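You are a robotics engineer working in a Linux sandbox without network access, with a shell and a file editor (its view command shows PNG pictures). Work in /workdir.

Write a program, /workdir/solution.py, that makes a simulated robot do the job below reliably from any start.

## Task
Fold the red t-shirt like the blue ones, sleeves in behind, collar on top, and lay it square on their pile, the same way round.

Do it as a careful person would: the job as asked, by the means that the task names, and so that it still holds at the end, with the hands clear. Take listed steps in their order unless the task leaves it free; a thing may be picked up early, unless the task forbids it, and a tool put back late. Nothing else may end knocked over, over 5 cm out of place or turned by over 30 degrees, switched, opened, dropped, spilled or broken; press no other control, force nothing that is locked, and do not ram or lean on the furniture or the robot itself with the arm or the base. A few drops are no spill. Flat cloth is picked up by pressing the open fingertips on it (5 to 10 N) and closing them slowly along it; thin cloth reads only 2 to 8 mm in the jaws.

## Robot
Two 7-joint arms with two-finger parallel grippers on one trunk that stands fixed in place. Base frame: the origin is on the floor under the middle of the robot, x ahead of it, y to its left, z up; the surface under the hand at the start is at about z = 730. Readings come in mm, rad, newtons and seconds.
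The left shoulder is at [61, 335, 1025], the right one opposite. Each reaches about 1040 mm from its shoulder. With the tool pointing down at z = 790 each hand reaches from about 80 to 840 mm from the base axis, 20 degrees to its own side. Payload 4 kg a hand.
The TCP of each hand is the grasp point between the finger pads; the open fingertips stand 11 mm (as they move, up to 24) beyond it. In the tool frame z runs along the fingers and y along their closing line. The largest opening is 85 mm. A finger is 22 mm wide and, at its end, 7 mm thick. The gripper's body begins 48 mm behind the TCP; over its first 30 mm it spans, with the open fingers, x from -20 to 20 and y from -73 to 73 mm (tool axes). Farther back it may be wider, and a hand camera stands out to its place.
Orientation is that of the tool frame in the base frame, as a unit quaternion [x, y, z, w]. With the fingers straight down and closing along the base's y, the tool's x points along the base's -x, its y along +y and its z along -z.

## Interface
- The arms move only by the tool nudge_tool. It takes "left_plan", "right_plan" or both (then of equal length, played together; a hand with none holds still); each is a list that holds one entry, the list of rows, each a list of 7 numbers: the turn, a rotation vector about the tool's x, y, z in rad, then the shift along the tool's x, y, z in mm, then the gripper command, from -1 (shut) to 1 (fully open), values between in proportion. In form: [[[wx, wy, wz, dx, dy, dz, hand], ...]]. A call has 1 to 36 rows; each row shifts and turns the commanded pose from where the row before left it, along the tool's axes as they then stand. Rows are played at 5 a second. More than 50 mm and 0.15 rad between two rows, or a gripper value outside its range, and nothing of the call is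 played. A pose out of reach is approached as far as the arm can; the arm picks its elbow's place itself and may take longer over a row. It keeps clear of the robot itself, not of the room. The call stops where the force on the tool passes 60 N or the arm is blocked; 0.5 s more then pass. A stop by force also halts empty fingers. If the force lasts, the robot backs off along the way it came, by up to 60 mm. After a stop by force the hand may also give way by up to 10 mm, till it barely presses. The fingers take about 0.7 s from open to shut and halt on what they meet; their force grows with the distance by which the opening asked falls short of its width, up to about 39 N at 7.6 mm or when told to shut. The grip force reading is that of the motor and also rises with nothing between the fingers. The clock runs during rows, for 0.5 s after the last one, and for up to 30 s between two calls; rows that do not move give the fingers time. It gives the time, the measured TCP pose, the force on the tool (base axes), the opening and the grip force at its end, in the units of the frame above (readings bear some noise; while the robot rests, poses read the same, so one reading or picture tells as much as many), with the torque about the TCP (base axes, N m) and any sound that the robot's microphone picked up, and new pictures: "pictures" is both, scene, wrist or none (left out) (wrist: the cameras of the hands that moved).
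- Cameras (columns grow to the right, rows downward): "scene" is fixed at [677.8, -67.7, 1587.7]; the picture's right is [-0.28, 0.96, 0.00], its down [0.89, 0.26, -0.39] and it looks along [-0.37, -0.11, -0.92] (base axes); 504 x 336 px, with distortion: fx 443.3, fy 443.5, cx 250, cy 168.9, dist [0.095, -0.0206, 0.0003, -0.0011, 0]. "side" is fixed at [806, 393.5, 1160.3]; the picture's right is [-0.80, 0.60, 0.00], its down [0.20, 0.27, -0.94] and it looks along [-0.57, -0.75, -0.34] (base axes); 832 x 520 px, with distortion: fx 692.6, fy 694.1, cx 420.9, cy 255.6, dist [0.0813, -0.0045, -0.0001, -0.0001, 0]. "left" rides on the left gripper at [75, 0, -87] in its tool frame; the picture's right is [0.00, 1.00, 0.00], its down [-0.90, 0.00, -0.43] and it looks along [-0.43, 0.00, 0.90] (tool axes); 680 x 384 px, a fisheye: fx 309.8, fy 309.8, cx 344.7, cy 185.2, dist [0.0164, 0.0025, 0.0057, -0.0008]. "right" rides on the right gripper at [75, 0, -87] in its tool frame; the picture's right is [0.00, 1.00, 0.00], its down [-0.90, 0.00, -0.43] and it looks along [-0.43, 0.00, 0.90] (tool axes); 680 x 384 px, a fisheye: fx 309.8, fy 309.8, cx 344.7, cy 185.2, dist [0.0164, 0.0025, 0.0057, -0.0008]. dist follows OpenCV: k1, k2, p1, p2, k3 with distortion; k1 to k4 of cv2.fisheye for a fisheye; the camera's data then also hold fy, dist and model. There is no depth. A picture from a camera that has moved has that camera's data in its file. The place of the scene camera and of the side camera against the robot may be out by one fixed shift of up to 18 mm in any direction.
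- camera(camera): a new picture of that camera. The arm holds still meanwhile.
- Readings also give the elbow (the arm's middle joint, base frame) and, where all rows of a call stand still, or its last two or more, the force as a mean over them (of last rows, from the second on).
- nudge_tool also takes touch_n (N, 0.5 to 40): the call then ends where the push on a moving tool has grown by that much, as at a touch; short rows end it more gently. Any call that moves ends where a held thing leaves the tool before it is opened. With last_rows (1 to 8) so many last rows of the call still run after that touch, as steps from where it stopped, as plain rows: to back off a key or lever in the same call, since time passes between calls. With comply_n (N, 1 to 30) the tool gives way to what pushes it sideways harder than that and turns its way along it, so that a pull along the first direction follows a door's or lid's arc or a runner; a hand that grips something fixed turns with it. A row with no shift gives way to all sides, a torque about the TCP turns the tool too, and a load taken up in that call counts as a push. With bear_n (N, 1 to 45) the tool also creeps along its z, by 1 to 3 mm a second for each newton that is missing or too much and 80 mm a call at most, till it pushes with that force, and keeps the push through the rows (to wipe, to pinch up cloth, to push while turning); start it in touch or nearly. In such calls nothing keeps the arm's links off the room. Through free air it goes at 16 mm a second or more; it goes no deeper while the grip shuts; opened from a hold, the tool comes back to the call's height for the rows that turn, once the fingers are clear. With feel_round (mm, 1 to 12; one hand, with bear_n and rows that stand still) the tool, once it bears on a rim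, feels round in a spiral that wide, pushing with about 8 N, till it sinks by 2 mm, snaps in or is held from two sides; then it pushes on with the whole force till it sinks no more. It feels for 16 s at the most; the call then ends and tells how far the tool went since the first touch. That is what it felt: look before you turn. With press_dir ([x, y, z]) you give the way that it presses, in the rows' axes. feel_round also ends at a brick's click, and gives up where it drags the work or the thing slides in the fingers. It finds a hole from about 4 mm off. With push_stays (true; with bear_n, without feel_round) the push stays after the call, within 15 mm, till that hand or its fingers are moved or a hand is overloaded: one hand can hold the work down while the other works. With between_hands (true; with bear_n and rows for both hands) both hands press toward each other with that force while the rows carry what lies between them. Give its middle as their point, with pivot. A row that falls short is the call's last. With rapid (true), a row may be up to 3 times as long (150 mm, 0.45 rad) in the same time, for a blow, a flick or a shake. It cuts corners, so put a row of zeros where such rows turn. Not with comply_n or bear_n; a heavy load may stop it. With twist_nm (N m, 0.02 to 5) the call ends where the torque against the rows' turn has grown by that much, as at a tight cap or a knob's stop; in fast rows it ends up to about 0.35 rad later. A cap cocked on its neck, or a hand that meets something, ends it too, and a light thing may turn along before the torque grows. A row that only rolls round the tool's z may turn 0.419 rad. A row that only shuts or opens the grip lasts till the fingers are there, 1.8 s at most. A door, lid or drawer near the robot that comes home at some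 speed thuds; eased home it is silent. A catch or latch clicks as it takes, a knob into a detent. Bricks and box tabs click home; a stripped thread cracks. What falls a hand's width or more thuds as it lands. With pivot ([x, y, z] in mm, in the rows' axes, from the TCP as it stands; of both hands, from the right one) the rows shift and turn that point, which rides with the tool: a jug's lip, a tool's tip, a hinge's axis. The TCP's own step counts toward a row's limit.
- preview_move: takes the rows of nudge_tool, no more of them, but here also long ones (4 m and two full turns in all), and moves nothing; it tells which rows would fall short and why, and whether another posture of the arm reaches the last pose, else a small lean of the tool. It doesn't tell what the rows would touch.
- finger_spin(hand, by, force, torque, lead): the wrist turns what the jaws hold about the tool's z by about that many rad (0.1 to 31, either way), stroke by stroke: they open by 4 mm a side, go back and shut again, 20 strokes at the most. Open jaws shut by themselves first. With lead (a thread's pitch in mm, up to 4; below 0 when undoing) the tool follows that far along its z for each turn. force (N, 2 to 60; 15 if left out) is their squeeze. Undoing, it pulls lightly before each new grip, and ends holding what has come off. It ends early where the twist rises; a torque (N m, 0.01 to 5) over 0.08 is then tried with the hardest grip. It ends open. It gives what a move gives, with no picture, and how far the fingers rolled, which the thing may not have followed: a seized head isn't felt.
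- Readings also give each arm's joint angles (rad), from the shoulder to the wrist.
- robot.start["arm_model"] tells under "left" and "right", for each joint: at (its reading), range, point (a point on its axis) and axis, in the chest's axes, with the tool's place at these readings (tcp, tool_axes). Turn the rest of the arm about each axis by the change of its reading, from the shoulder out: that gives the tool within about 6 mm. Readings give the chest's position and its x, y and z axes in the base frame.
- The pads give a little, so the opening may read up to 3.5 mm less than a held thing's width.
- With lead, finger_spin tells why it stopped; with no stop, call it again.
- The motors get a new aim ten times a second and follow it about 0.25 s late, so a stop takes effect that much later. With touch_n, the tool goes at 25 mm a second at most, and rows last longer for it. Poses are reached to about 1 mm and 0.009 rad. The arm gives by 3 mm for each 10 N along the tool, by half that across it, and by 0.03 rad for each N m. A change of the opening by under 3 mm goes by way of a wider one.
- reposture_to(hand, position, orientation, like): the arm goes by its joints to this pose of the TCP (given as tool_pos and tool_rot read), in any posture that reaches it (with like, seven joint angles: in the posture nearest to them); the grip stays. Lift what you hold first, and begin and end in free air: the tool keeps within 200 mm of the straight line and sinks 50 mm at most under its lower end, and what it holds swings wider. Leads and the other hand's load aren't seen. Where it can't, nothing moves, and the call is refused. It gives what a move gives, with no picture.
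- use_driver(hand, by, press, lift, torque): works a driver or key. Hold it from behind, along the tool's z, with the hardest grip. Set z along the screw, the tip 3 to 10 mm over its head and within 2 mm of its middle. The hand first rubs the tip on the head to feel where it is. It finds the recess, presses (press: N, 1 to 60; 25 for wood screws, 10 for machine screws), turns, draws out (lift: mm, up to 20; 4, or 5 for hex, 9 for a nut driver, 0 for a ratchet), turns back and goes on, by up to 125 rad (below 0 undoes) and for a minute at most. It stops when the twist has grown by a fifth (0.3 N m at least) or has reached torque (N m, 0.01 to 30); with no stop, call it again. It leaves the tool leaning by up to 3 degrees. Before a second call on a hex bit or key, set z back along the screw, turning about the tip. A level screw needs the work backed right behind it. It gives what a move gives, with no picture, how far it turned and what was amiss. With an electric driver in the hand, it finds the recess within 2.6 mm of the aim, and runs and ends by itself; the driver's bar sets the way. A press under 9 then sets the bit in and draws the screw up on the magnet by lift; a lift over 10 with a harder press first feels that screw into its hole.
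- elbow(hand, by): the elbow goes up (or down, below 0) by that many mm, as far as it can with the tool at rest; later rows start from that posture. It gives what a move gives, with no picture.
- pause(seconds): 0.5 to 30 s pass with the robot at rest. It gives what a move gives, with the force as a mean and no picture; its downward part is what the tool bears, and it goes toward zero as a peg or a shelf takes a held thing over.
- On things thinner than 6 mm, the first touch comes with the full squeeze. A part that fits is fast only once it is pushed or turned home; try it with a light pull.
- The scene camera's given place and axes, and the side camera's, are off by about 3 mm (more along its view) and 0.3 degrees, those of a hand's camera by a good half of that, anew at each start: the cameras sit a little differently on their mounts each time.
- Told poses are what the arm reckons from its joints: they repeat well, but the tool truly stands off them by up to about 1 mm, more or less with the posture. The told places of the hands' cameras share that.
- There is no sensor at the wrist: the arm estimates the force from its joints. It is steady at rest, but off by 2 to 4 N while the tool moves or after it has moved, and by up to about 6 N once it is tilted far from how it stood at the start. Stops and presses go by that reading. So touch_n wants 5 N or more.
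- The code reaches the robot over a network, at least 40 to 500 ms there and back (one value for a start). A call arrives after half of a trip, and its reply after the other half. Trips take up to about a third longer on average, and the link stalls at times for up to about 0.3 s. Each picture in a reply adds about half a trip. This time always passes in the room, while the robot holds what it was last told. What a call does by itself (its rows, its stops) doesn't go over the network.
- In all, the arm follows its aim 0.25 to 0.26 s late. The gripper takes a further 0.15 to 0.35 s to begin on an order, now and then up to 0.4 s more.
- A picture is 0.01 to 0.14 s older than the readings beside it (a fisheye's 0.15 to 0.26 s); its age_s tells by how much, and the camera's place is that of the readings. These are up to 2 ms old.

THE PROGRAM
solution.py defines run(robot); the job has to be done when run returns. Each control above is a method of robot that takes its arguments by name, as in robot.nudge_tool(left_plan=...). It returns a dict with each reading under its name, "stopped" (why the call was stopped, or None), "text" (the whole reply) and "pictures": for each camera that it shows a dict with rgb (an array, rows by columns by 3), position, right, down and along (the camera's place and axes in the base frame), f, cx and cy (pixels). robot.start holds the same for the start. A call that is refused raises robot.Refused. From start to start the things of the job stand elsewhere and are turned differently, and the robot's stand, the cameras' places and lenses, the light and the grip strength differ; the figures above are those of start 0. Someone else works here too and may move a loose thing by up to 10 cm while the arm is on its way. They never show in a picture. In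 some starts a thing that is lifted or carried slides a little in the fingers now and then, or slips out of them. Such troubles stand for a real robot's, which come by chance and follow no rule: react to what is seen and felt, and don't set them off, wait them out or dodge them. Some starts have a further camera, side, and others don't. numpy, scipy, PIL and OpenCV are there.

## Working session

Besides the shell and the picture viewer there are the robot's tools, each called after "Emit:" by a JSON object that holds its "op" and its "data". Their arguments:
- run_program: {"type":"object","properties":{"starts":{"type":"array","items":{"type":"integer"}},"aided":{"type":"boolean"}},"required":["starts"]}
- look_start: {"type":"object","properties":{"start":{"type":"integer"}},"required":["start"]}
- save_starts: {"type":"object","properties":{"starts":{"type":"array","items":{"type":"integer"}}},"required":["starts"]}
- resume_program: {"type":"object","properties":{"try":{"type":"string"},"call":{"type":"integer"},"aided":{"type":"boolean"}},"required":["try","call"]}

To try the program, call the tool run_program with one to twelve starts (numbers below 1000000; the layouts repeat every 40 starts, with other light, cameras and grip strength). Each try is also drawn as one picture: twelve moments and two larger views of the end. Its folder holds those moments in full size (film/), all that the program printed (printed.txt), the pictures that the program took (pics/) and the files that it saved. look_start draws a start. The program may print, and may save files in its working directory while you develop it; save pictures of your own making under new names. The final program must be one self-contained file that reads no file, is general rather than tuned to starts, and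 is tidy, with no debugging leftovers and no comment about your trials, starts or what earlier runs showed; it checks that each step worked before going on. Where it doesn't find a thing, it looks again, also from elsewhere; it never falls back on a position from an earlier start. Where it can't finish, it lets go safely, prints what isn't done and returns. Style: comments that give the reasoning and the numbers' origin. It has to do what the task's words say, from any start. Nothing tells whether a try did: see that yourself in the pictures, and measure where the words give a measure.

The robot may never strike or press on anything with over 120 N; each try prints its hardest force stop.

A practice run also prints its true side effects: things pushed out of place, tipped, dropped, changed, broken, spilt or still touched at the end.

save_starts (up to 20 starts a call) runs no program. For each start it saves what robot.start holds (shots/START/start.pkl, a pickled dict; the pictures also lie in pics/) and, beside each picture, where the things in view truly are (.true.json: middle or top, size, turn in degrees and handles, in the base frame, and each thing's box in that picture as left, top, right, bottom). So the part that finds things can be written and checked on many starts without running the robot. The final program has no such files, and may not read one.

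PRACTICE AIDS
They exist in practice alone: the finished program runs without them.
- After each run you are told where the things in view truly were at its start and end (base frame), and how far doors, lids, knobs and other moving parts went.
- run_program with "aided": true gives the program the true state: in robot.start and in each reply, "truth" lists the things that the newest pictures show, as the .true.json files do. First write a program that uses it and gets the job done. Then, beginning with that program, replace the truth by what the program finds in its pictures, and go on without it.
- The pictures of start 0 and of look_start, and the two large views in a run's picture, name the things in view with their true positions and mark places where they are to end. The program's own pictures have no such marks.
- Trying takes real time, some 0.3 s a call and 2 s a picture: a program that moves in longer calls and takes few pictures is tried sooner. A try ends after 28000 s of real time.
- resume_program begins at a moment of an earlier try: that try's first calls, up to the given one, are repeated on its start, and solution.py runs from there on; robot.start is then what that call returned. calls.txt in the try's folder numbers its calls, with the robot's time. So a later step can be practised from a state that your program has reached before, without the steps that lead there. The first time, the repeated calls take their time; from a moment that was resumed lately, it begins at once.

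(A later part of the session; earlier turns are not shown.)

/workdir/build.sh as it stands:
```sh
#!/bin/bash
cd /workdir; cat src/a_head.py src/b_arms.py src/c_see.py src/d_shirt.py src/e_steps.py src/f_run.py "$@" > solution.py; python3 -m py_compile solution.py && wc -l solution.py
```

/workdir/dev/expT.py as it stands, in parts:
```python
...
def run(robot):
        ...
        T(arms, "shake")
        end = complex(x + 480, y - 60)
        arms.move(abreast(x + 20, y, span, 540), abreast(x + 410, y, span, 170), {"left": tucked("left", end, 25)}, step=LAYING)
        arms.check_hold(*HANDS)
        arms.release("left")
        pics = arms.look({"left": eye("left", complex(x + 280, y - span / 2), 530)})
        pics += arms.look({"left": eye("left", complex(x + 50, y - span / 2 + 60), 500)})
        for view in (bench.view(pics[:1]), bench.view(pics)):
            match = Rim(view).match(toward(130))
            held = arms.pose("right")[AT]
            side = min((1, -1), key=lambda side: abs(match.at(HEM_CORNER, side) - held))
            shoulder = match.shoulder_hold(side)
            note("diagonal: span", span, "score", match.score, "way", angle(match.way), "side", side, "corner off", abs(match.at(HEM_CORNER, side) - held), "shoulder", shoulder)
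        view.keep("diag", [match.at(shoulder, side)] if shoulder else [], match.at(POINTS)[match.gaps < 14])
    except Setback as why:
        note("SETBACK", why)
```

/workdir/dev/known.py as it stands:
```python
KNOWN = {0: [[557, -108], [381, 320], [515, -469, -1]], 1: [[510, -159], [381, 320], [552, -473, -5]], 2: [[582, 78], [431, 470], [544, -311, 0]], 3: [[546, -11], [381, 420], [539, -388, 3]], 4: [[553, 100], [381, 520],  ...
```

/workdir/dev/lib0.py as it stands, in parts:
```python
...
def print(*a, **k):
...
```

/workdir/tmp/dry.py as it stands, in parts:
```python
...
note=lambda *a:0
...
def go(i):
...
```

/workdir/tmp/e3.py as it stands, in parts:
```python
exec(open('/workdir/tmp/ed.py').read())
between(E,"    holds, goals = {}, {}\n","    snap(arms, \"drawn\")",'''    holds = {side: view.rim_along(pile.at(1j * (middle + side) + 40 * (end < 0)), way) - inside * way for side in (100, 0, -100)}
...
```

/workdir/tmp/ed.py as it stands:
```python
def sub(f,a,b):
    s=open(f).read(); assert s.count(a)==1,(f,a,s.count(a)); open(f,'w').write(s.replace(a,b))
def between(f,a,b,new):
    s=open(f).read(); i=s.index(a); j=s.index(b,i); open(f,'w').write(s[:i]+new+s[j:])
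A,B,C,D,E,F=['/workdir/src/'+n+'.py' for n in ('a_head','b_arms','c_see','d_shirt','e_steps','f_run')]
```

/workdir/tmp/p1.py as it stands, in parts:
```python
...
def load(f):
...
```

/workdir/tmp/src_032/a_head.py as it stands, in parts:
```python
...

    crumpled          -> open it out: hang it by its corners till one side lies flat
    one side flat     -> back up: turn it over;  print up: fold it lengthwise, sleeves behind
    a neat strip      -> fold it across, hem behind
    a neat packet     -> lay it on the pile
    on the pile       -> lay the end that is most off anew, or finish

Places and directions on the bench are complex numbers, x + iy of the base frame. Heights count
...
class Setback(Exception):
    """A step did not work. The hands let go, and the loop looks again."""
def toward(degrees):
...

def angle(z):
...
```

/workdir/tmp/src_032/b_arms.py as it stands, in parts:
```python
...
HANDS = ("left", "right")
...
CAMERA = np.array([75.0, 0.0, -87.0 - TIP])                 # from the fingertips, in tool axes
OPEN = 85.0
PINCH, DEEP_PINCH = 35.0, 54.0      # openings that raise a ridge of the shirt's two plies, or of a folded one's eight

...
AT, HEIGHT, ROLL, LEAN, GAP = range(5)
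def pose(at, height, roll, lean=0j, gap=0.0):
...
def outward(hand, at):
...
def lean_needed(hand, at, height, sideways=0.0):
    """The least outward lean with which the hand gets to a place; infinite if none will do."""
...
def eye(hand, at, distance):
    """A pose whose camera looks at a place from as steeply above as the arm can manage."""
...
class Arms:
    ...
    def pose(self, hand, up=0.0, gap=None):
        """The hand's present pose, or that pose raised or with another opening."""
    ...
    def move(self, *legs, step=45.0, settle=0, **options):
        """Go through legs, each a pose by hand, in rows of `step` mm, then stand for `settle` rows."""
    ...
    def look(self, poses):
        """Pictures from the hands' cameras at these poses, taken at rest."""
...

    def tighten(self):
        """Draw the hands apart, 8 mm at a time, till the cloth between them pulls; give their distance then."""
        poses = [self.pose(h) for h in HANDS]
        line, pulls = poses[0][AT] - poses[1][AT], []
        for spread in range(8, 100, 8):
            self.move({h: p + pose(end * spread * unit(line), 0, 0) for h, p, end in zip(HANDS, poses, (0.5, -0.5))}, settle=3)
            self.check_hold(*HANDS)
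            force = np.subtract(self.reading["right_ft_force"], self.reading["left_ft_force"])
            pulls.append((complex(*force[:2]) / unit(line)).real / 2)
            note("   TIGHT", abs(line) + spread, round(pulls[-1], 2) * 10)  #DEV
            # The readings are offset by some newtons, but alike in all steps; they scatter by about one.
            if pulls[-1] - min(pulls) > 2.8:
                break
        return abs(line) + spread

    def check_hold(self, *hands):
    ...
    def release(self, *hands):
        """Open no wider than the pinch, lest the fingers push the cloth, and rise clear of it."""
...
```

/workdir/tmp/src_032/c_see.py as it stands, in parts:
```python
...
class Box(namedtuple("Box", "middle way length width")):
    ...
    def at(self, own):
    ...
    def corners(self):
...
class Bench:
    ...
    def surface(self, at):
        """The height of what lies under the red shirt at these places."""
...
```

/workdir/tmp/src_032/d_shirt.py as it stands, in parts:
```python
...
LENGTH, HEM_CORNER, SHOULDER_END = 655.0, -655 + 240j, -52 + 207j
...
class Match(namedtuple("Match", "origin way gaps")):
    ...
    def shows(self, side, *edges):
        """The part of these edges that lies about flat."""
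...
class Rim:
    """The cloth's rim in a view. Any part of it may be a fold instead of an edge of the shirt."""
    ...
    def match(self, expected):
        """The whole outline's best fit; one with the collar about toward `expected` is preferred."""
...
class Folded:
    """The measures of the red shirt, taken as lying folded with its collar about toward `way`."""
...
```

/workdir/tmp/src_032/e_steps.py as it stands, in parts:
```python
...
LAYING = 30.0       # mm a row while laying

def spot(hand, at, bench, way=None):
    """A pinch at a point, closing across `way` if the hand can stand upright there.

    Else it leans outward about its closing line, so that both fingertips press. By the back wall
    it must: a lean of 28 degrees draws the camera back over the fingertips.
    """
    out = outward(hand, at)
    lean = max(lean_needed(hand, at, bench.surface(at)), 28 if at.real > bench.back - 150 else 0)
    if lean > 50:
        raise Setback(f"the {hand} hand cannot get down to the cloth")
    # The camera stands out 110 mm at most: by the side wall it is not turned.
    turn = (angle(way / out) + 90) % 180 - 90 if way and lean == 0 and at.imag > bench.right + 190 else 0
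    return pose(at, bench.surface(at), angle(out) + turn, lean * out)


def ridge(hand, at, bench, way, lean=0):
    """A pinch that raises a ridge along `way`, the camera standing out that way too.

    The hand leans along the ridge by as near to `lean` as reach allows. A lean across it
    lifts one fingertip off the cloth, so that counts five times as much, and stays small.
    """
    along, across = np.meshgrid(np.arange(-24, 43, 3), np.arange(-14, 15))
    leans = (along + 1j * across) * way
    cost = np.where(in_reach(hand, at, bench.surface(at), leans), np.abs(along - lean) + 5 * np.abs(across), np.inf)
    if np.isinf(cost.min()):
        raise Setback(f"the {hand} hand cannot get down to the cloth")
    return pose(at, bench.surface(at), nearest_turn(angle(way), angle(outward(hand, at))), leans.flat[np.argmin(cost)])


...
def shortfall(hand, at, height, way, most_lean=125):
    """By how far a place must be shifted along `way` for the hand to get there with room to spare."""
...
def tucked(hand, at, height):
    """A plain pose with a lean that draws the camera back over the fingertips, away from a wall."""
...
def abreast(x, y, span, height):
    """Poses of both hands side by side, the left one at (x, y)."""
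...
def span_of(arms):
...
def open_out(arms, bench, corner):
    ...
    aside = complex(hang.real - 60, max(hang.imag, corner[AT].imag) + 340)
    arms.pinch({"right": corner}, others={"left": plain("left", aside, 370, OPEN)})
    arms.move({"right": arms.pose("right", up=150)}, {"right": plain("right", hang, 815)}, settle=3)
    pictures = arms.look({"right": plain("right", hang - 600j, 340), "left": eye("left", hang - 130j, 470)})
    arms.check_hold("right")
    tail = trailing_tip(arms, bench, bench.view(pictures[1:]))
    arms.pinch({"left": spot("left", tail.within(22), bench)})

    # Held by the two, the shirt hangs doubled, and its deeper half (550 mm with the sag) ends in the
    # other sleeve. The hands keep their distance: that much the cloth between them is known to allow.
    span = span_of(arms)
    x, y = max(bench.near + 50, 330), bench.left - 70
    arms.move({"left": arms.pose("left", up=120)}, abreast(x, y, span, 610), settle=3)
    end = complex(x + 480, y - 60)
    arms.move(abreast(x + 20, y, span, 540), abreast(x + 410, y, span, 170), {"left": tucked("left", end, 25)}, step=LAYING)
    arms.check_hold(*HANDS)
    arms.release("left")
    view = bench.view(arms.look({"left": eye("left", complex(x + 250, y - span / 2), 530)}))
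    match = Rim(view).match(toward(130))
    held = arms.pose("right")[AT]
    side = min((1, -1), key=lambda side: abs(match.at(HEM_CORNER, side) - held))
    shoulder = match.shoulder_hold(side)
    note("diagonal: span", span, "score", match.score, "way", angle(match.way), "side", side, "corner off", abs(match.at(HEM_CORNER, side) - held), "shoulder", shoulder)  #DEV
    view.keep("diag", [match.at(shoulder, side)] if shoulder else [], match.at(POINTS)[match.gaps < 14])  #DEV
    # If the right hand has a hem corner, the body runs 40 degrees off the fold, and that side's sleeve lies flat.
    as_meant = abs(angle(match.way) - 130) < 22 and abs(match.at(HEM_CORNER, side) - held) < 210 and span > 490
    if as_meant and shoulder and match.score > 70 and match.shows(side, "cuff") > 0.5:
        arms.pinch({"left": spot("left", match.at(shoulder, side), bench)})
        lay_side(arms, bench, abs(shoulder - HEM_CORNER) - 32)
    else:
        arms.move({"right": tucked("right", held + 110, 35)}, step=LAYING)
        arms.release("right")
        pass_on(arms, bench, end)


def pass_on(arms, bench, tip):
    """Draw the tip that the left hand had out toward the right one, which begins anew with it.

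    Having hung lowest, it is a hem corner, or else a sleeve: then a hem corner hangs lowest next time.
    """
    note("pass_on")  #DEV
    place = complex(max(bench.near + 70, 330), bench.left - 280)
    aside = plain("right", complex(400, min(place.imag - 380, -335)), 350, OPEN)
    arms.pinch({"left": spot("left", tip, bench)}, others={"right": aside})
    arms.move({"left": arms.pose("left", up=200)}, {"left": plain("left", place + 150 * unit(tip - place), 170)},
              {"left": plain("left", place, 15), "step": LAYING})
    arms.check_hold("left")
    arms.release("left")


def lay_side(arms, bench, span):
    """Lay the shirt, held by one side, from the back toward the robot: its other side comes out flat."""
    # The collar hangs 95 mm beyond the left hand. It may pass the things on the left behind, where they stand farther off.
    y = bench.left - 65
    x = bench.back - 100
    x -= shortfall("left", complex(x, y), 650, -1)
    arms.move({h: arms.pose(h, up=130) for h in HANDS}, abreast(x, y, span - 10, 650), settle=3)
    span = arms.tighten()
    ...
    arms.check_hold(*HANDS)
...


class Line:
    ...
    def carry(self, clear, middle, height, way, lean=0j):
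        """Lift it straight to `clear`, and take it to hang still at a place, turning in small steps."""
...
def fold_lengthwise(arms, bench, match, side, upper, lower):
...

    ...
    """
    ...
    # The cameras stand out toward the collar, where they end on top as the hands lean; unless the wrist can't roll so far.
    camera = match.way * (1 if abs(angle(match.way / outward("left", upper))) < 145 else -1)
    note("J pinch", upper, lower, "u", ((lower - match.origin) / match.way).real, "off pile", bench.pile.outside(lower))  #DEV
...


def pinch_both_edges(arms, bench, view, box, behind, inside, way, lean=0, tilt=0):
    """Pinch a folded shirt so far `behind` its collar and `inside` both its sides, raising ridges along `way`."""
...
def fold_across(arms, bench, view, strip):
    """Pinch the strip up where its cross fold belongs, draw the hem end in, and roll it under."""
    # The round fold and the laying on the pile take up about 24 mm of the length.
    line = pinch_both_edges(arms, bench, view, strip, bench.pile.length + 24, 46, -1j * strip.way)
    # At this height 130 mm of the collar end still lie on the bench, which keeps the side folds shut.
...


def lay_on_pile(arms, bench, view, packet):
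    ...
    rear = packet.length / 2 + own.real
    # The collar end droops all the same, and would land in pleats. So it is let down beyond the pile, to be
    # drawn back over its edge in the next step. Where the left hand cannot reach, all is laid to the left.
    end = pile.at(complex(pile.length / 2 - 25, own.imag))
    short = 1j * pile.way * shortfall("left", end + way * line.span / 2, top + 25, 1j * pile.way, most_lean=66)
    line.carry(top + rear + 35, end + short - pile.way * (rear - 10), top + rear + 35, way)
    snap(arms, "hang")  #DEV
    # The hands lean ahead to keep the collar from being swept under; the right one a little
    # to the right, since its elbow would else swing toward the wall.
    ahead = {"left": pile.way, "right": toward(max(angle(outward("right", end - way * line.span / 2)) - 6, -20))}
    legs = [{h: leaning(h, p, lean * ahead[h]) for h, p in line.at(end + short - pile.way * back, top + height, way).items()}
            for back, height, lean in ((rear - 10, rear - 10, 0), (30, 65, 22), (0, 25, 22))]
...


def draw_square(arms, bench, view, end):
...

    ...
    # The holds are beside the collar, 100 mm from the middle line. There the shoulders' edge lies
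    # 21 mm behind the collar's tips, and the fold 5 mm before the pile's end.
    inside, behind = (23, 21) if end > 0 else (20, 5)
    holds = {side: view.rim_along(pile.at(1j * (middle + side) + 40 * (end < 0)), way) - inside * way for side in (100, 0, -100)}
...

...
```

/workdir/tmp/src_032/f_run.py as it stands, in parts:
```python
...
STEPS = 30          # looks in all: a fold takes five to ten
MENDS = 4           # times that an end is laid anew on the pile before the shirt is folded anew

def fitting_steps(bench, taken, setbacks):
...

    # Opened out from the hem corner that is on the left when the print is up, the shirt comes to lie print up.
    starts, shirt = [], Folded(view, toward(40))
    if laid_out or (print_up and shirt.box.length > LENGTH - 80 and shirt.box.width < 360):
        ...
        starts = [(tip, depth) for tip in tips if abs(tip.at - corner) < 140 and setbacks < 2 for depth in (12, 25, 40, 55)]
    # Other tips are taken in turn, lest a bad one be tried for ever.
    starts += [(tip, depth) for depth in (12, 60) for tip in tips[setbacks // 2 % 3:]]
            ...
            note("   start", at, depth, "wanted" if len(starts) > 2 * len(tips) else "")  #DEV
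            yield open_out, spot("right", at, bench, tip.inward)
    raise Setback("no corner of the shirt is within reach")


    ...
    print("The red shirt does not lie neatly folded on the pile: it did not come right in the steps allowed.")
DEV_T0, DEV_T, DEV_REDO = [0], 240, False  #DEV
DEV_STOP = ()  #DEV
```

```bash
cd /workdir; python3 - <<'E'
exec(open('tmp/ed.py').read())
# docstring
sub(A,"""    crumpled          -> open it out: hang it by its corners till one side lies flat
    one side flat     -> back up: turn it over;  print up: fold it lengthwise, sleeves behind
    a neat strip      -> fold it across, hem behind
    a neat packet     -> lay it on the pile
    on the pile       -> lay the end that is most off anew, or finish
""","""    one side flat, print up  -> fold it lengthwise, sleeves behind
    a neat strip             -> fold it across, hem behind
    a neat packet            -> lay it on the pile
    on the pile              -> draw the end that is most off to its place, or finish
    anything else            -> open it out: hang it by its corners till one side lies flat
""")
sub(B,'''    def tighten(self):
        """Draw the hands apart, 8 mm at a time, till the cloth between them pulls; give their distance then."""''','''    def tighten(self, step=8, most=100):
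        """Draw the hands apart, step by step, till the cloth between them pulls; give their distance then."""''')
sub(B,"for spread in range(8, 100, 8):","for spread in np.arange(0, max(most - step, 1), step) + step:")
between(E,"def spot(","def ridge(",'''def spot(hand, at, bench, camera=None):
    """A pinch at a point, with the camera standing out about that way if the hand can stand upright there.

    Else it leans outward about its closing line, so that both fingertips press. By the back wall
    it must: a lean of 28 degrees draws the camera back over the fingertips.
    """
    out = outward(hand, at)
    lean = max(lean_needed(hand, at, bench.surface(at)), 28 if at.real > bench.back - 150 else 0)
    if lean > 50:
        raise Setback(f"the {hand} hand cannot get down to the cloth")
    # The camera stands out 110 mm at most: by the side wall it is not turned.
    turn = angle(camera / out) if camera and lean == 0 and at.imag > bench.right + 190 else 0
    return pose(at, bench.surface(at), angle(out) + np.clip(turn, -ROLL_RANGE, ROLL_RANGE), lean * out)


''')
sub(B,"OPEN = 85.0\n","ROLL_RANGE = 145.0                                          # either way from a plain pose, well short of the wrist's stop\nOPEN = 85.0\n")
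sub(E,"""outward("left", upper))) < 145 else""","""outward("left", upper))) < ROLL_RANGE else""")
between(E,"    # Held by the two, the shirt hangs doubled","    match = Rim(view).match(toward(130))",'''    # Held by the two, the shirt hangs doubled, and its deeper half (up to 540 mm with the sag) ends in the
    # other sleeve. That may lie in the sag as in a hammock, so the line is drawn taut to tip it out.
    span = span_of(arms)
    x, y = max(bench.near + 50, 330), bench.left - 70
    arms.move({"left": arms.pose("left", up=120)}, abreast(x, y, span, 610), settle=3)
    span = arms.tighten(20, most=820 - span, anchor="left") - 15
    end = complex(x + 480, y - 60)
    arms.move(abreast(x + 20, y, span, 540), abreast(x + 410, y, span, 170), {"left": tucked("left", end, 25)}, step=LAYING)
    arms.check_hold(*HANDS)
    arms.release("left")
    view = bench.view([arms.look({"left": eye("left", complex(x + ahead, y - 350), 520)})[0] for ahead in (280, 50)])
''')
sub(B,"def tighten(self, step=8, most=100):","def tighten(self, step=8, most=100, anchor=None):")
sub(B,"""        line, pulls = poses[0][AT] - poses[1][AT], []
""","""        line, pulls = poses[0][AT] - poses[1][AT], []
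        shares = (0, -1) if anchor == "left" else (0.5, -0.5)
""")
sub(B,"for h, p, end in zip(HANDS, poses, (0.5, -0.5))}, settle=3)","for h, p, end in zip(HANDS, poses, shares)}, settle=3)")
sub(E,"""< 210 and span > 490
    if as_meant and shoulder and match.score > 70 and match.shows(side, "cuff") > 0.5:""","""< 210 and span > 640
    if as_meant and shoulder and match.score > 60:""")
sub(E,'''def pass_on(arms, bench, tip):''','''def handover_place(bench):
    return complex(max(bench.near + 70, 330), bench.left - 280)


def pass_on(arms, bench, tip):''')
sub(E,"    place = complex(max(bench.near + 70, 330), bench.left - 280)\n","    place = handover_place(bench)\n")
# cross fold, pile
sub(E,"""    # The round fold and the laying on the pile take up about 24 mm of the length.
    line = pinch_both_edges(arms, bench, view, strip, bench.pile.length + 24, 46,""","""    # The round fold and the laying on the pile take up about 16 mm of the length.
    line = pinch_both_edges(arms, bench, view, strip, bench.pile.length + 16, 46,""")
between(E,"    # The collar end droops all the same","    line.carry(top + rear + 35",'''    # The collar end droops all the same, and would land in pleats. So it is let down beyond the pile, to be
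    # drawn back over its edge in the next step. Where the left hand cannot reach, all is laid to the left
    # and less far beyond: with less than half of its width on the pile, the shirt would shove that along.
    for along in np.linspace(pile.length / 2 - 25, rear - pile.length / 2, 8):
        end = pile.at(complex(along, own.imag))
        short = 1j * pile.way * shortfall("left", end + way * line.span / 2, top + 25, 1j * pile.way, most_lean=66)
        if abs(short) < 135:
            break
    note("landing", along, abs(short))  #DEV
''')
sub(E,"""    # 21 mm behind the collar's tips, and the fold 5 mm before the pile's end.
    inside, behind = (23, 21) if end > 0 else (20, 5)""","""    # 21 mm behind the collar's tips. The fold springs back a little when it is let go.
    inside, behind = (23, 21) if end > 0 else (20, -2)""")
sub(E,'''"""Lay the shirt, held by one side, from the back toward the robot: its other side comes out flat."""''','''"""Lay the shirt, held by one side's shoulder and hem, from the back toward the robot: its other side comes out flat."""''')
sub(F,"MENDS = 4           # times that an end is laid anew on the pile before the shirt is folded anew","MENDS = 4           # times that an end is drawn to its place on the pile before the shirt is folded anew")
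between(F,"    starts, shirt = [], Folded(view, toward(40))","    # Other tips are taken",'''    shirt = Folded(view, toward(40))
    if laid_out:
        corner = match.at(HEM_CORNER, 1 if print_up else -1)
    elif print_up and shirt.box.length > LENGTH - 80 and shirt.box.width < 360 and taken[-1:] != [open_out]:
        corner = shirt.box.corners()[2]
    else:
        corner = handover_place(bench) if taken[-1:] == [open_out] and not setbacks else np.inf
    starts = [(tip, depth) for tip in tips if abs(tip.at - corner) < 140 and setbacks < 2 for depth in (12, 25, 40, 55)]
''')
sub(F,"""            yield open_out, spot("right", at, bench, tip.inward)""","""            # Raised high, the hand lies level with its camera on top: the cloth must then leave the fingers downward.
            yield open_out, spot("right", at, bench, -tip.inward)""")
sub(F,"[0], 240, False","[0], 330, False")
E
./build.sh; python3 - <<'E'
import pickle
s=pickle.load(open('/workdir/shots/0/start.pkl','rb'))
for h in('left','right'):
    m=s['arm_model'][h]; print([ (j['range']) for j in (m['joints'] if 'joints' in m else m)] if 'joints' in m else m.keys())
E
sed -n 1,200p tmp/dry.py
```

```text
1259 solution.py
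dict_keys(['at', 'range', 'point', 'axis', 'slides', 'tcp', 'tool_axes'])
dict_keys(['at', 'range', 'point', 'axis', 'slides', 'tcp', 'tool_axes'])
import os,sys,pickle,numpy as np,cv2
os.chdir('/workdir/tmp')
exec(open('/workdir/dev/known.py').read())
exec(open('/workdir/solution.py').read())
note=lambda *a:0
Arms.info=lambda s,t:0
View.keep=lambda *a,**k:0
DEV_SNAP=False
def seg(a,b,n=7): return a+(b-a)*np.linspace(0,1,n)[:,None]
class Mock:
    class Refused(Exception): pass
    def __init__(s,i,B):
        s.start=pickle.load(open(f'/workdir/shots/{i}/start.pkl','rb')); s.r=dict(s.start); s.B=B; s.reset()
    def reset(s): s.m=dict(arm=999,wall=999,key=999,table=999,far=0,near=999,t=0,roll=0,lean=0,front=999)
    def body(s,h,p,R):
        tip=p+22*R[:,2]; sh=np.append(xy(SHOULDER[h]),1025)
        lean=np.degrees(np.arccos(np.clip(-R[2,2],-1,1)))*unit(complex(*R[:2,2]))
        e,w,f=arm_shape(h,complex(*tip[:2]),tip[2]-730,np.asarray(lean))
        s.m['far']=max(s.m['far'],np.linalg.norm(w)); s.m['front']=min(s.m['front'],(complex(*w[:2])/outward(h,complex(*tip[:2]))).real); s.m['lean']=max(s.m['lean'],abs(lean))
        pts=np.vstack([seg(sh,sh+e),seg(sh+e,sh+w),seg(sh+w,p-100*R[:,2]),[p+R@[75,0,-87],p+R@[0,55,-65],p+R@[0,-55,-65],tip]])
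        rad=np.r_[[60]*7,[50]*7,[45]*7,25,20,20,5]
        return pts,rad,sh+e
    def check(s,P):
        b={h:s.body(h,*P[h]) for h in HANDS}
        d=np.linalg.norm(b['left'][0][:,None]-b['right'][0],axis=-1)-b['left'][1][:,None]-b['right'][1]
        s.m['arm']=min(s.m['arm'],d.min())
        for pts,rad,_ in b.values():
            s.m['wall']=min(s.m['wall'],(pts[:,1]-rad-s.B.right).min(),(s.B.back-pts[:,0]-rad).min())
            s.m['table']=min(s.m['table'],(pts[:-1,2]-rad[:-1]-730-s.B.surface(pts[:-1,0]+1j*pts[:-1,1])).min())
            k=np.array([s.B.near+135,s.B.left+8,790]); s.m['key']=min(s.m['key'],(np.linalg.norm(pts-k,axis=1)-rad-30).min())
        return b
    def reposture_to(s,hand,position,orientation,like):
        s.r=dict(s.r); s.r[hand+'_tool_pos']=position; s.r[hand+'_tool_rot']=orientation; return s.r
    def elbow(s,**k): return s.r
    def nudge_tool(s,**k):
        r=dict(s.r); P={h:(np.array(r[h+'_tool_pos']),Rotation.from_quat(r[h+'_tool_rot']).as_matrix()) for h in HANDS}
        hs=[h for h in HANDS if h+'_plan' in k]; n=len(k[hs[0]+'_plan'][0]); assert 1<=n<=36
        for i in range(n):
            for h in hs:
                w=k[h+'_plan'][0][i]; p,R=P[h]
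                assert np.linalg.norm(w[:3])<=.15 and np.linalg.norm(w[3:6])<=50 and abs(w[6])<=1,w
                if np.linalg.norm(w[:3])>0.1489: s.m['roll']+=1
                P[h]=(p+R@w[3:6],R@Rotation.from_rotvec(w[:3]).as_matrix()); r[h+'_opening']=max(4,(w[6]+1)*42.5)
            b=s.check(P)
        for h in HANDS:
            r[h+'_tool_pos']=(P[h][0]-[0,0,12*('bear_n' in k and h in hs)]).tolist(); r[h+'_tool_rot']=Rotation.from_matrix(P[h][1]).as_quat().tolist(); r[h+'_elbow']=b[h][2].tolist()
        if n==4: r['right_ft_force']=[r['right_ft_force'][0]+1.5,r['right_ft_force'][1]+2,0]
        s.m['t']+=n*.2+.6+2*('bear_n' in k); r['pictures']={h:None for h in HANDS}; s.r=r; return r
def fake(B,poly):
    v=View.__new__(View); lo,hi=complex(B.near-60,B.right),complex(B.back,B.left+160)
    v.places=np.arange(hi.real,lo.real,-CELL)[:,None]+1j*np.arange(hi.imag,lo.imag,-CELL)
    m=np.zeros(v.places.shape,'u1'); cv2.fillPoly(m,[np.int32([[(hi.imag-z.imag)/2,(hi.real-z.real)/2] for z in poly])],1); v.red=m>0; v.seen=np.ones_like(v.red); v.print_on=lambda *a,**k:(0j,0)
    return v
SH=np.array([p for _,p in OUTLINE]); SH=np.r_[SH,SH.conj()[::-1]]
def layout(i):
    K=KNOWN[i]; B=Bench.__new__(Bench); B.near=K[1][0]-135.; B.back=B.near+700; B.left=K[1][1]-8.; B.right=K[1][1]-1005.
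    B.pile=Box(complex(*K[2][:2]),toward(K[2][2]),360.,277.); B.pile_top=31.
    k=complex(*K[1]); B.things=np.array([k-8j,k-65+35j,k+150+35j,k+200+50j,k+350+70j,k+450+70j])
    B.follow_pile=lambda *a:0; B.pile_view=lambda *a:0; B.find_things=lambda *a:0
    return B
def go(i):
    B=layout(i); R=Mock(i,B); A=Arms(R); B.arms=A; A.cleared=B.cleared; out=[]
    for h in HANDS: A.stand_upright(h,eye(h,740+1j*SHOULDER[h].imag,590))
    def stage(name,f):
        R.reset()
        try: f(); e=''
        except Setback as w:
            e=str(w); let_go(A,B)
        m=R.m; bad=e or m['arm']<25 or m['wall']<0 or m['key']<40 or m['table']<15 or m['far']>722 or m['front']<40 or m['roll']
        out.append(m['t'])
        if bad or '-v' in sys.argv: print(i,KNOWN[i][1],name,e,{k:round(float(v)) for k,v in m.items() if k!='near'})
    def survey():
        B.look_over()
    stage('survey',survey)
    views=[]
    def view(p):
        r=A.pose('right')[AT]
        if not views: v=fake(B,[r+500j,r+300j+80,r,r+300j-80])
        else:
            way=toward(90+50-90-0)*1j; way=toward(140); o=r+100-way*(HEM_CORNER); v=fake(B,o+way*SH)
        views.append(v); return v
    B.view=view
    stage('open',lambda:open_out(A,B,spot('right',complex(*KNOWN[i][0])-40-120j,B,toward(i*37))))
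    stage('survey',survey)
    M=Match(complex(B.near+272,B.left-65+95),1j,np.zeros(len(POINTS)))
    views.clear(); at=M.at(HEM_CORNER+50-30j,-1)
    if lean_needed('right',at,0)>=45: print(i,'far corner out of reach')
    stage('again',lambda:open_out(A,B,spot('right',at,B,toward(135))))
    stage('survey',survey)
    stage('pass',lambda:pass_on(A,B,complex(max(B.near+50,330)+480,B.left-130)))
    stage('survey',survey)
    stage('J',lambda:fold_lengthwise(A,B,M,-1,M.at(-26+143j,-1),M.at(-625+150j,-1)))
    stage('survey',survey)
    mid,way=place_for_strip(B,-1,260); S=Box(mid,way,675.,280.)
    if '-s' in sys.argv: print(i,KNOWN[i][1],np.round(mid-complex(B.near,B.left)),round(angle(way)))
    stage('cross',lambda:fold_across(A,B,fake(B,S.corners()[[0,1,3,2]]),S))
    stage('survey',survey)
    P=Box(S.at(S.length/2-388-235+188),way,376.,290.)
    stage('lay',lambda:lay_on_pile(A,B,fake(B,P.corners()[[0,1,3,2]]),P))
    for end,Q in ((-1,Box(B.pile.at(85+10j),B.pile.way,300.,300.)),(1,Box(B.pile.at(-8+8j),B.pile.way,352.,300.))):
        stage('survey',survey)
        stage('mend%d'%end,lambda:draw_square(A,B,fake(B,Q.corners()[[0,1,3,2]]),end))
    stage('survey',survey)
    return out
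if __name__=='__main__':
    ids=[int(a) for a in sys.argv[1:] if a[0]!='-'] or range(40)
    for i in ids: t=go(i)
    print(np.round(t))
```

```bash
cd /workdir; python3 tmp/dry.py 2>&1 | tail -50 | cut -c1-200; python3 - <<'E'
import pickle,numpy as np
s=pickle.load(open('/workdir/shots/0/start.pkl','rb'))
print(np.round(np.degrees(s['arm_model']['right']['range'])))
exec(open('/workdir/dev/known.py').read())
print({k:(v[1][0]-135,v[2]) for k,v in KNOWN.items() if k>31})
E
```

```text
6 [331, 70] cross  {'arm': 4, 'wall': 122, 'key': 217, 'table': 51, 'far': 715, 't': 18, 'roll': 0, 'lean': 25, 'front': 379}
6 [331, 70] survey  {'arm': 24, 'wall': 193, 'key': 334, 'table': 181, 'far': 698, 't': 6, 'roll': 0, 'lean': 28, 'front': 309}
19 [381, 20] cross  {'arm': 23, 'wall': 137, 'key': 214, 'table': 68, 'far': 715, 't': 18, 'roll': 0, 'lean': 31, 'front': 448}
20 [331, 170] mend-1  {'arm': -12, 'wall': 50, 'key': 266, 'table': 69, 'far': 711, 't': 14, 'roll': 0, 'lean': 36, 'front': 413}
20 [331, 170] survey  {'arm': 12, 'wall': 50, 'key': 303, 'table': 212, 'far': 683, 't': 7, 'roll': 0, 'lean': 31, 'front': 200}
[ 6. 75.  5. 78.  5. 14.  5. 28.  7. 18.  6. 19.  7. 14.  7. 12.  7.]
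[[-175.  175.]
 [-126.  126.]
 [-175.  175.]
 [   2.  145.]
 [-175.  175.]
 [-117.  117.]
 [-175.  175.]]
{32: (246, [499, -366, -5]), 33: (246, [534, -308, -2]), 34: (346, [697, -267, -3]), 35: (296, [534, -327, 6]), 36: (196, [489, -376, 7]), 37: (296, [611, -309, -8]), 38: (196, [481, -438, 2]), 39: (246, [487, -530, 6])}
```

```bash
cd /workdir; ./build.sh; rm -rf tmp/src_035; cp -r src tmp/src_035
```

```text
1259 solution.py
```

Emit:
{"op": "run_program", "data": {"starts": [200,204,206,208,211,214,218,220,226,228,234,239]}}

```text
start 200: the program ran to its end; ended at 261 s after 89 calls; force stops 0; side effects: none; picture: runs/035_start200/film.png
truly, at the start (base frame, mm): red t-shirt middle [557.0, -108.0, 769.0], its own corners (two of the hem, then the upper outer ends) [[518.0, -235.0, 732.0], [540.0, -155.0, 732.0], [626.0, -119.0, 731.0], [439.0, -193.0, 731.0]], the middle of its top edge [562.0, 13.0, 732.0], 14% lying open; winding key middle [381.0, 320.0, 774.0], turned -90.0 degrees; folded blue t-shirt middle [515.0, -469.0, 759.0], turned -91.0 degrees; folded blue t-shirt middle [532.0, -466.0, 739.0], turned -93.0 degrees; blue cell middle [381.0, 380.0, 755.0], turned -90.0 degrees; duster middle [554.0, 433.0, 748.0], its own corners [[636.0, 497.0, 741.0], [645.0, 406.0, 737.0], [479.0, 439.0, 731.0], [536.0, 526.0, 731.0]], 25% lying open; eye loupe middle [316.0, 370.0, 748.0], turned -90.0 degrees
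truly, at the end (base frame, mm): red t-shirt middle [508.0, -477.0, 780.0], its own corners (two of the hem, then the upper outer ends) [[629.0, -436.0, 776.0], [636.0, -570.0, 776.0], [571.0, -434.0, 790.0], [575.0, -546.0, 777.0]], the middle of its top edge [702.0, -464.0, 771.0], 30% lying open; folded blue t-shirt middle [515.0, -469.0, 759.0], turned -91.0 degrees; folded blue t-shirt middle [532.0, -466.0, 739.0], turned -93.0 degrees
The red shirt lies folded on the pile.

start 204: the program ran to its end; ended at 375 s after 123 calls; force stops 0; side effects: none; picture: runs/035_start204/film.png
truly, at the start (base frame, mm): red t-shirt middle [553.0, 100.0, 769.0], its own corners (two of the hem, then the upper outer ends) [[512.0, -26.0, 732.0], [535.0, 53.0, 732.0], [621.0, 89.0, 731.0], [434.0, 17.0, 731.0]], the middle of its top edge [560.0, 221.0, 732.0], 14% lying open; folded blue t-shirt middle [542.0, -266.0, 759.0], turned -92.0 degrees; folded blue t-shirt middle [558.0, -265.0, 739.0], turned -95.0 degrees; winding key middle [381.0, 520.0, 774.0], turned -90.0 degrees
truly, at the end (base frame, mm): red t-shirt middle [499.0, -264.0, 783.0], its own corners (two of the hem, then the upper outer ends) [[556.0, -353.0, 776.0], [560.0, -401.0, 771.0], [500.0, -358.0, 781.0], [480.0, -117.0, 731.0]], the middle of its top edge [723.0, -272.0, 775.0], 33% lying open; folded blue t-shirt middle [542.0, -266.0, 759.0], turned -92.0 degrees; folded blue t-shirt middle [558.0, -265.0, 739.0], turned -95.0 degrees

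start 206: the program ran to its end; ended at 373 s after 108 calls; force stops 0; side effects: none; picture: runs/035_start206/film.png
truly, at the start (base frame, mm): red t-shirt middle [424.0, -351.0, 769.0], its own corners (two of the hem, then the upper outer ends) [[364.0, -469.0, 732.0], [399.0, -394.0, 732.0], [490.0, -372.0, 731.0], [293.0, -414.0, 731.0]], the middle of its top edge [450.0, -232.0, 732.0], 14% lying open; winding key middle [331.0, 70.0, 774.0], turned -90.0 degrees; blue cell middle [331.0, 130.0, 755.0], turned -90.0 degrees; folded blue t-shirt middle [441.0, -712.0, 759.0], turned -99.0 degrees; eye loupe middle [266.0, 120.0, 748.0], turned -90.0 degrees; folded blue t-shirt middle [456.0, -712.0, 739.0], turned -101.0 degrees; blue cell middle [341.0, 205.0, 755.0], turned -90.0 degrees; grease pot middle [266.0, 190.0, 749.0], turned -90.0 degrees; duster middle [504.0, 183.0, 748.0], its own corners [[586.0, 247.0, 741.0], [595.0, 156.0, 737.0], [430.0, 189.0, 731.0], [486.0, 276.0, 731.0]], 25% lying open; oil bottle middle [346.0, 270.0, 766.0], turned -90.0 degrees; dust blower middle [271.0, 260.0, 774.0], turned -90.0 degrees
truly, at the end (base frame, mm): red t-shirt middle [766.0, -379.0, 749.0], its own corners (two of the hem, then the upper outer ends) [[805.0, -162.0, 757.0], [799.0, -374.0, 731.0], [607.0, -450.0, 745.0], [823.0, -71.0, 753.0]], the middle of its top edge [643.0, -289.0, 732.0], 29% lying open; folded blue t-shirt middle [449.0, -734.0, 759.0], turned -99.0 degrees; folded blue t-shirt middle [459.0, -721.0, 739.0], turned -101.0 degrees
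Trying again, since the right hand did not get to its place.
Trying again, since the right hand did not get to its place.
Trying again, since the left hand did not get to its place.

start 208: the program ran to its end; ended at 528 s after 170 calls; force stops 0; side effects: none; picture: runs/035_start208/film.png
truly, at the start (base frame, mm): red t-shirt middle [501.0, 31.0, 769.0], its own corners (two of the hem, then the upper outer ends) [[402.0, -57.0, 732.0], [462.0, 0.0, 732.0], [554.0, -13.0, 731.0], [356.0, 20.0, 731.0]], the middle of its top edge [568.0, 132.0, 732.0], 14% lying open; folded blue t-shirt middle [602.0, -303.0, 759.0], turned -93.0 degrees; folded blue t-shirt middle [619.0, -303.0, 739.0], turned -96.0 degrees
truly, at the end (base frame, mm): red t-shirt middle [582.0, -306.0, 780.0], its own corners (two of the hem, then the upper outer ends) [[729.0, -235.0, 771.0], [686.0, -427.0, 776.0], [673.0, -280.0, 779.0], [657.0, -374.0, 774.0]], the middle of its top edge [773.0, -309.0, 771.0], 31% lying open; folded blue t-shirt middle [602.0, -303.0, 759.0], turned -93.0 degrees; folded blue t-shirt middle [619.0, -304.0, 739.0], turned -96.0 degrees
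The red shirt lies folded on the pile.

start 211: the program ran to its end; ended at 415 s after 129 calls; force stops 0; side effects: none; picture: runs/035_start211/film.png
truly, at the start (base frame, mm): red t-shirt middle [536.0, 109.0, 769.0], its own corners (two of the hem, then the upper outer ends) [[460.0, 1.0, 732.0], [505.0, 70.0, 732.0], [598.0, 78.0, 731.0], [398.0, 66.0, 731.0]], the middle of its top edge [579.0, 223.0, 732.0], 14% lying open; folded blue t-shirt middle [491.0, -278.0, 759.0], turned -84.0 degrees; folded blue t-shirt middle [506.0, -267.0, 739.0], turned -87.0 degrees; winding key middle [381.0, 520.0, 774.0], turned -90.0 degrees
truly, at the end (base frame, mm): red t-shirt middle [621.0, 15.0, 742.0], its own corners (two of the hem, then the upper outer ends) [[319.0, 261.0, 735.0], [516.0, 201.0, 732.0], [750.0, -246.0, 742.0], [438.0, 50.0, 733.0]], the middle of its top edge [690.0, -210.0, 732.0], 40% lying open; folded blue t-shirt middle [491.0, -279.0, 759.0], turned -84.0 degrees; folded blue t-shirt middle [505.0, -267.0, 739.0], turned -86.0 degrees

start 214: the program ran to its end; ended at 236 s after 78 calls; force stops 0; side effects: none; picture: runs/035_start214/film.png
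truly, at the start (base frame, mm): red t-shirt middle [549.0, -368.0, 769.0], its own corners (two of the hem, then the upper outer ends) [[540.0, -500.0, 732.0], [543.0, -418.0, 732.0], [618.0, -362.0, 731.0], [454.0, -477.0, 731.0]], the middle of its top edge [527.0, -249.0, 732.0], 14% lying open; winding key middle [431.0, 70.0, 774.0], turned -90.0 degrees; folded blue t-shirt middle [561.0, -710.0, 759.0], turned -100.0 degrees; blue cell middle [431.0, 130.0, 755.0], turned -90.0 degrees; folded blue t-shirt middle [577.0, -709.0, 739.0], turned -103.0 degrees; duster middle [604.0, 183.0, 748.0], its own corners [[686.0, 247.0, 741.0], [695.0, 156.0, 737.0], [530.0, 189.0, 731.0], [586.0, 276.0, 731.0]], 25% lying open; eye loupe middle [366.0, 120.0, 748.0], turned -90.0 degrees; blue cell middle [441.0, 205.0, 755.0], turned -90.0 degrees; grease pot middle [366.0, 190.0, 749.0], turned -90.0 degrees
truly, at the end (base frame, mm): red t-shirt middle [571.0, -611.0, 769.0], its own corners (two of the hem, then the upper outer ends) [[715.0, -496.0, 732.0], [584.0, -404.0, 736.0], [510.0, -719.0, 770.0], [615.0, -489.0, 731.0]], the middle of its top edge [639.0, -678.0, 771.0], 32% lying open; folded blue t-shirt middle [561.0, -710.0, 759.0], turned -100.0 degrees; folded blue t-shirt middle [577.0, -709.0, 739.0], turned -103.0 degrees

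start 218: the program ran to its end; ended at 390 s after 123 calls; force stops 0; side effects: none; picture: runs/035_start218/film.png
truly, at the start (base frame, mm): red t-shirt middle [515.0, 65.0, 769.0], its own corners (two of the hem, then the upper outer ends) [[463.0, -57.0, 732.0], [493.0, 20.0, 732.0], [582.0, 48.0, 731.0], [388.0, -7.0, 731.0]], the middle of its top edge [532.0, 185.0, 732.0], 14% lying open; folded blue t-shirt middle [416.0, -351.0, 759.0], turned -89.0 degrees; folded blue t-shirt middle [433.0, -346.0, 739.0], turned -91.0 degrees; winding key middle [331.0, 470.0, 774.0], turned -90.0 degrees
truly, at the end (base frame, mm): red t-shirt middle [413.0, -355.0, 781.0], its own corners (two of the hem, then the upper outer ends) [[543.0, -293.0, 773.0], [507.0, -445.0, 775.0], [481.0, -302.0, 789.0], [468.0, -426.0, 777.0]], the middle of its top edge [605.0, -334.0, 769.0], 30% lying open; folded blue t-shirt middle [417.0, -351.0, 759.0], turned -89.0 degrees; folded blue t-shirt middle [433.0, -346.0, 739.0], turned -91.0 degrees

start 220: the program ran to its end; ended at 328 s after 115 calls; force stops 0; side effects: none; picture: runs/035_start220/film.png
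truly, at the start (base frame, mm): red t-shirt middle [439.0, -281.0, 769.0], its own corners (two of the hem, then the upper outer ends) [[408.0, -410.0, 732.0], [425.0, -329.0, 732.0], [508.0, -287.0, 731.0], [326.0, -373.0, 731.0]], the middle of its top edge [437.0, -160.0, 732.0], 14% lying open; folded blue t-shirt middle [401.0, -607.0, 759.0], turned -89.0 degrees; folded blue t-shirt middle [419.0, -602.0, 739.0], turned -92.0 degrees; winding key middle [331.0, 170.0, 774.0], turned -90.0 degrees
truly, at the end (base frame, mm): red t-shirt middle [377.0, -614.0, 781.0], its own corners (two of the hem, then the upper outer ends) [[487.0, -546.0, 784.0], [488.0, -721.0, 774.0], [462.0, -590.0, 776.0], [415.0, -627.0, 775.0]], the middle of its top edge [579.0, -619.0, 771.0], 31% lying open; folded blue t-shirt middle [407.0, -622.0, 759.0], turned -92.0 degrees; folded blue t-shirt middle [419.0, -605.0, 739.0], turned -92.0 degrees
The red shirt lies folded on the pile.

start 226: the program ran to its end; ended at 346 s after 119 calls; force stops 0; side effects: none; picture: runs/035_start226/film.png
truly, at the start (base frame, mm): red t-shirt middle [574.0, -70.0, 769.0], its own corners (two of the hem, then the upper outer ends) [[524.0, -193.0, 732.0], [552.0, -116.0, 732.0], [641.0, -87.0, 731.0], [448.0, -144.0, 731.0]], the middle of its top edge [590.0, 50.0, 732.0], 14% lying open; folded blue t-shirt middle [570.0, -412.0, 759.0], turned -95.0 degrees; folded blue t-shirt middle [586.0, -415.0, 739.0], turned -98.0 degrees; winding key middle [381.0, 370.0, 774.0], turned -90.0 degrees
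truly, at the end (base frame, mm): red t-shirt middle [537.0, -410.0, 784.0], its own corners (two of the hem, then the upper outer ends) [[668.0, -342.0, 771.0], [627.0, -535.0, 771.0], [566.0, -456.0, 774.0], [525.0, -270.0, 778.0]], the middle of its top edge [698.0, -427.0, 771.0], 31% lying open; folded blue t-shirt middle [571.0, -412.0, 759.0], turned -95.0 degrees; folded blue t-shirt middle [586.0, -415.0, 739.0], turned -98.0 degrees

start 228: the program ran to its end; ended at 375 s after 129 calls; force stops 0; side effects: none; picture: runs/035_start228/film.png
truly, at the start (base frame, mm): red t-shirt middle [416.0, -115.0, 769.0], its own corners (two of the hem, then the upper outer ends) [[341.0, -224.0, 732.0], [385.0, -155.0, 732.0], [478.0, -145.0, 731.0], [278.0, -161.0, 731.0]], the middle of its top edge [456.0, 0.0, 732.0], 14% lying open; folded blue t-shirt middle [435.0, -485.0, 759.0], turned -89.0 degrees; folded blue t-shirt middle [452.0, -481.0, 739.0], turned -92.0 degrees
truly, at the end (base frame, mm): red t-shirt middle [412.0, -487.0, 783.0], its own corners (two of the hem, then the upper outer ends) [[504.0, -403.0, 771.0], [491.0, -605.0, 771.0], [450.0, -577.0, 775.0], [367.0, -317.0, 731.0]], the middle of its top edge [551.0, -472.0, 770.0], 31% lying open; folded blue t-shirt middle [435.0, -486.0, 759.0], turned -88.0 degrees; folded blue t-shirt middle [452.0, -480.0, 739.0], turned -91.0 degrees
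Trying again, since the right hand holds no cloth.

start 234: the program ran to its end; ended at 342 s after 116 calls; force stops 0; side effects: none; picture: runs/035_start234/film.png
truly, at the start (base frame, mm): red t-shirt middle [633.0, 123.0, 769.0], its own corners (two of the hem, then the upper outer ends) [[610.0, -8.0, 732.0], [622.0, 74.0, 732.0], [702.0, 121.0, 731.0], [526.0, 24.0, 731.0]], the middle of its top edge [623.0, 244.0, 732.0], 14% lying open; winding key middle [481.0, 520.0, 774.0], turned -90.0 degrees; blue cell middle [481.0, 580.0, 755.0], turned -90.0 degrees; eye loupe middle [416.0, 570.0, 748.0], turned -90.0 degrees; folded blue t-shirt middle [697.0, -267.0, 759.0], turned -93.0 degrees
truly, at the end (base frame, mm): red t-shirt middle [646.0, 93.0, 742.0], its own corners (two of the hem, then the upper outer ends) [[859.0, 8.0, 732.0], [618.0, 18.0, 760.0], [398.0, 235.0, 761.0], [464.0, -13.0, 732.0]], the middle of its top edge [579.0, 336.0, 732.0], 38% lying open; folded blue t-shirt middle [697.0, -267.0, 759.0], turned -93.0 degrees; folded blue t-shirt middle [714.0, -267.0, 739.0], turned -96.0 degrees

start 239: the program ran to its end; ended at 369 s after 107 calls; force stops 0; side effects: none; picture: runs/035_start239/film.png
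truly, at the start (base frame, mm): red t-shirt middle [579.0, -134.0, 769.0], its own corners (two of the hem, then the upper outer ends) [[576.0, -267.0, 732.0], [576.0, -184.0, 732.0], [648.0, -126.0, 731.0], [489.0, -248.0, 731.0]], the middle of its top edge [551.0, -16.0, 732.0], 14% lying open; folded blue t-shirt middle [487.0, -530.0, 759.0], turned -84.0 degrees; folded blue t-shirt middle [502.0, -518.0, 739.0], turned -87.0 degrees; winding key middle [381.0, 270.0, 774.0], turned -90.0 degrees; eye loupe middle [316.0, 320.0, 748.0], turned -90.0 degrees; blue cell middle [381.0, 330.0, 755.0], turned -90.0 degrees
truly, at the end (base frame, mm): red t-shirt middle [563.0, -112.0, 768.0], its own corners (two of the hem, then the upper outer ends) [[512.0, -86.0, 732.0], [500.0, -136.0, 731.0], [520.0, -275.0, 741.0], [562.0, -9.0, 734.0]], the middle of its top edge [578.0, -191.0, 732.0], 17% lying open; folded blue t-shirt middle [486.0, -537.0, 759.0], turned -88.0 degrees; folded blue t-shirt middle [503.0, -529.0, 739.0], turned -90.0 degrees
Trying again, since the left hand did not get to its place.
Trying again, since a move was stopped: stopped in row 10 (right hand): the held thing left the tool; the commanded pose is now the measured one.
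Trying again, since the left hand holds no cloth.
```

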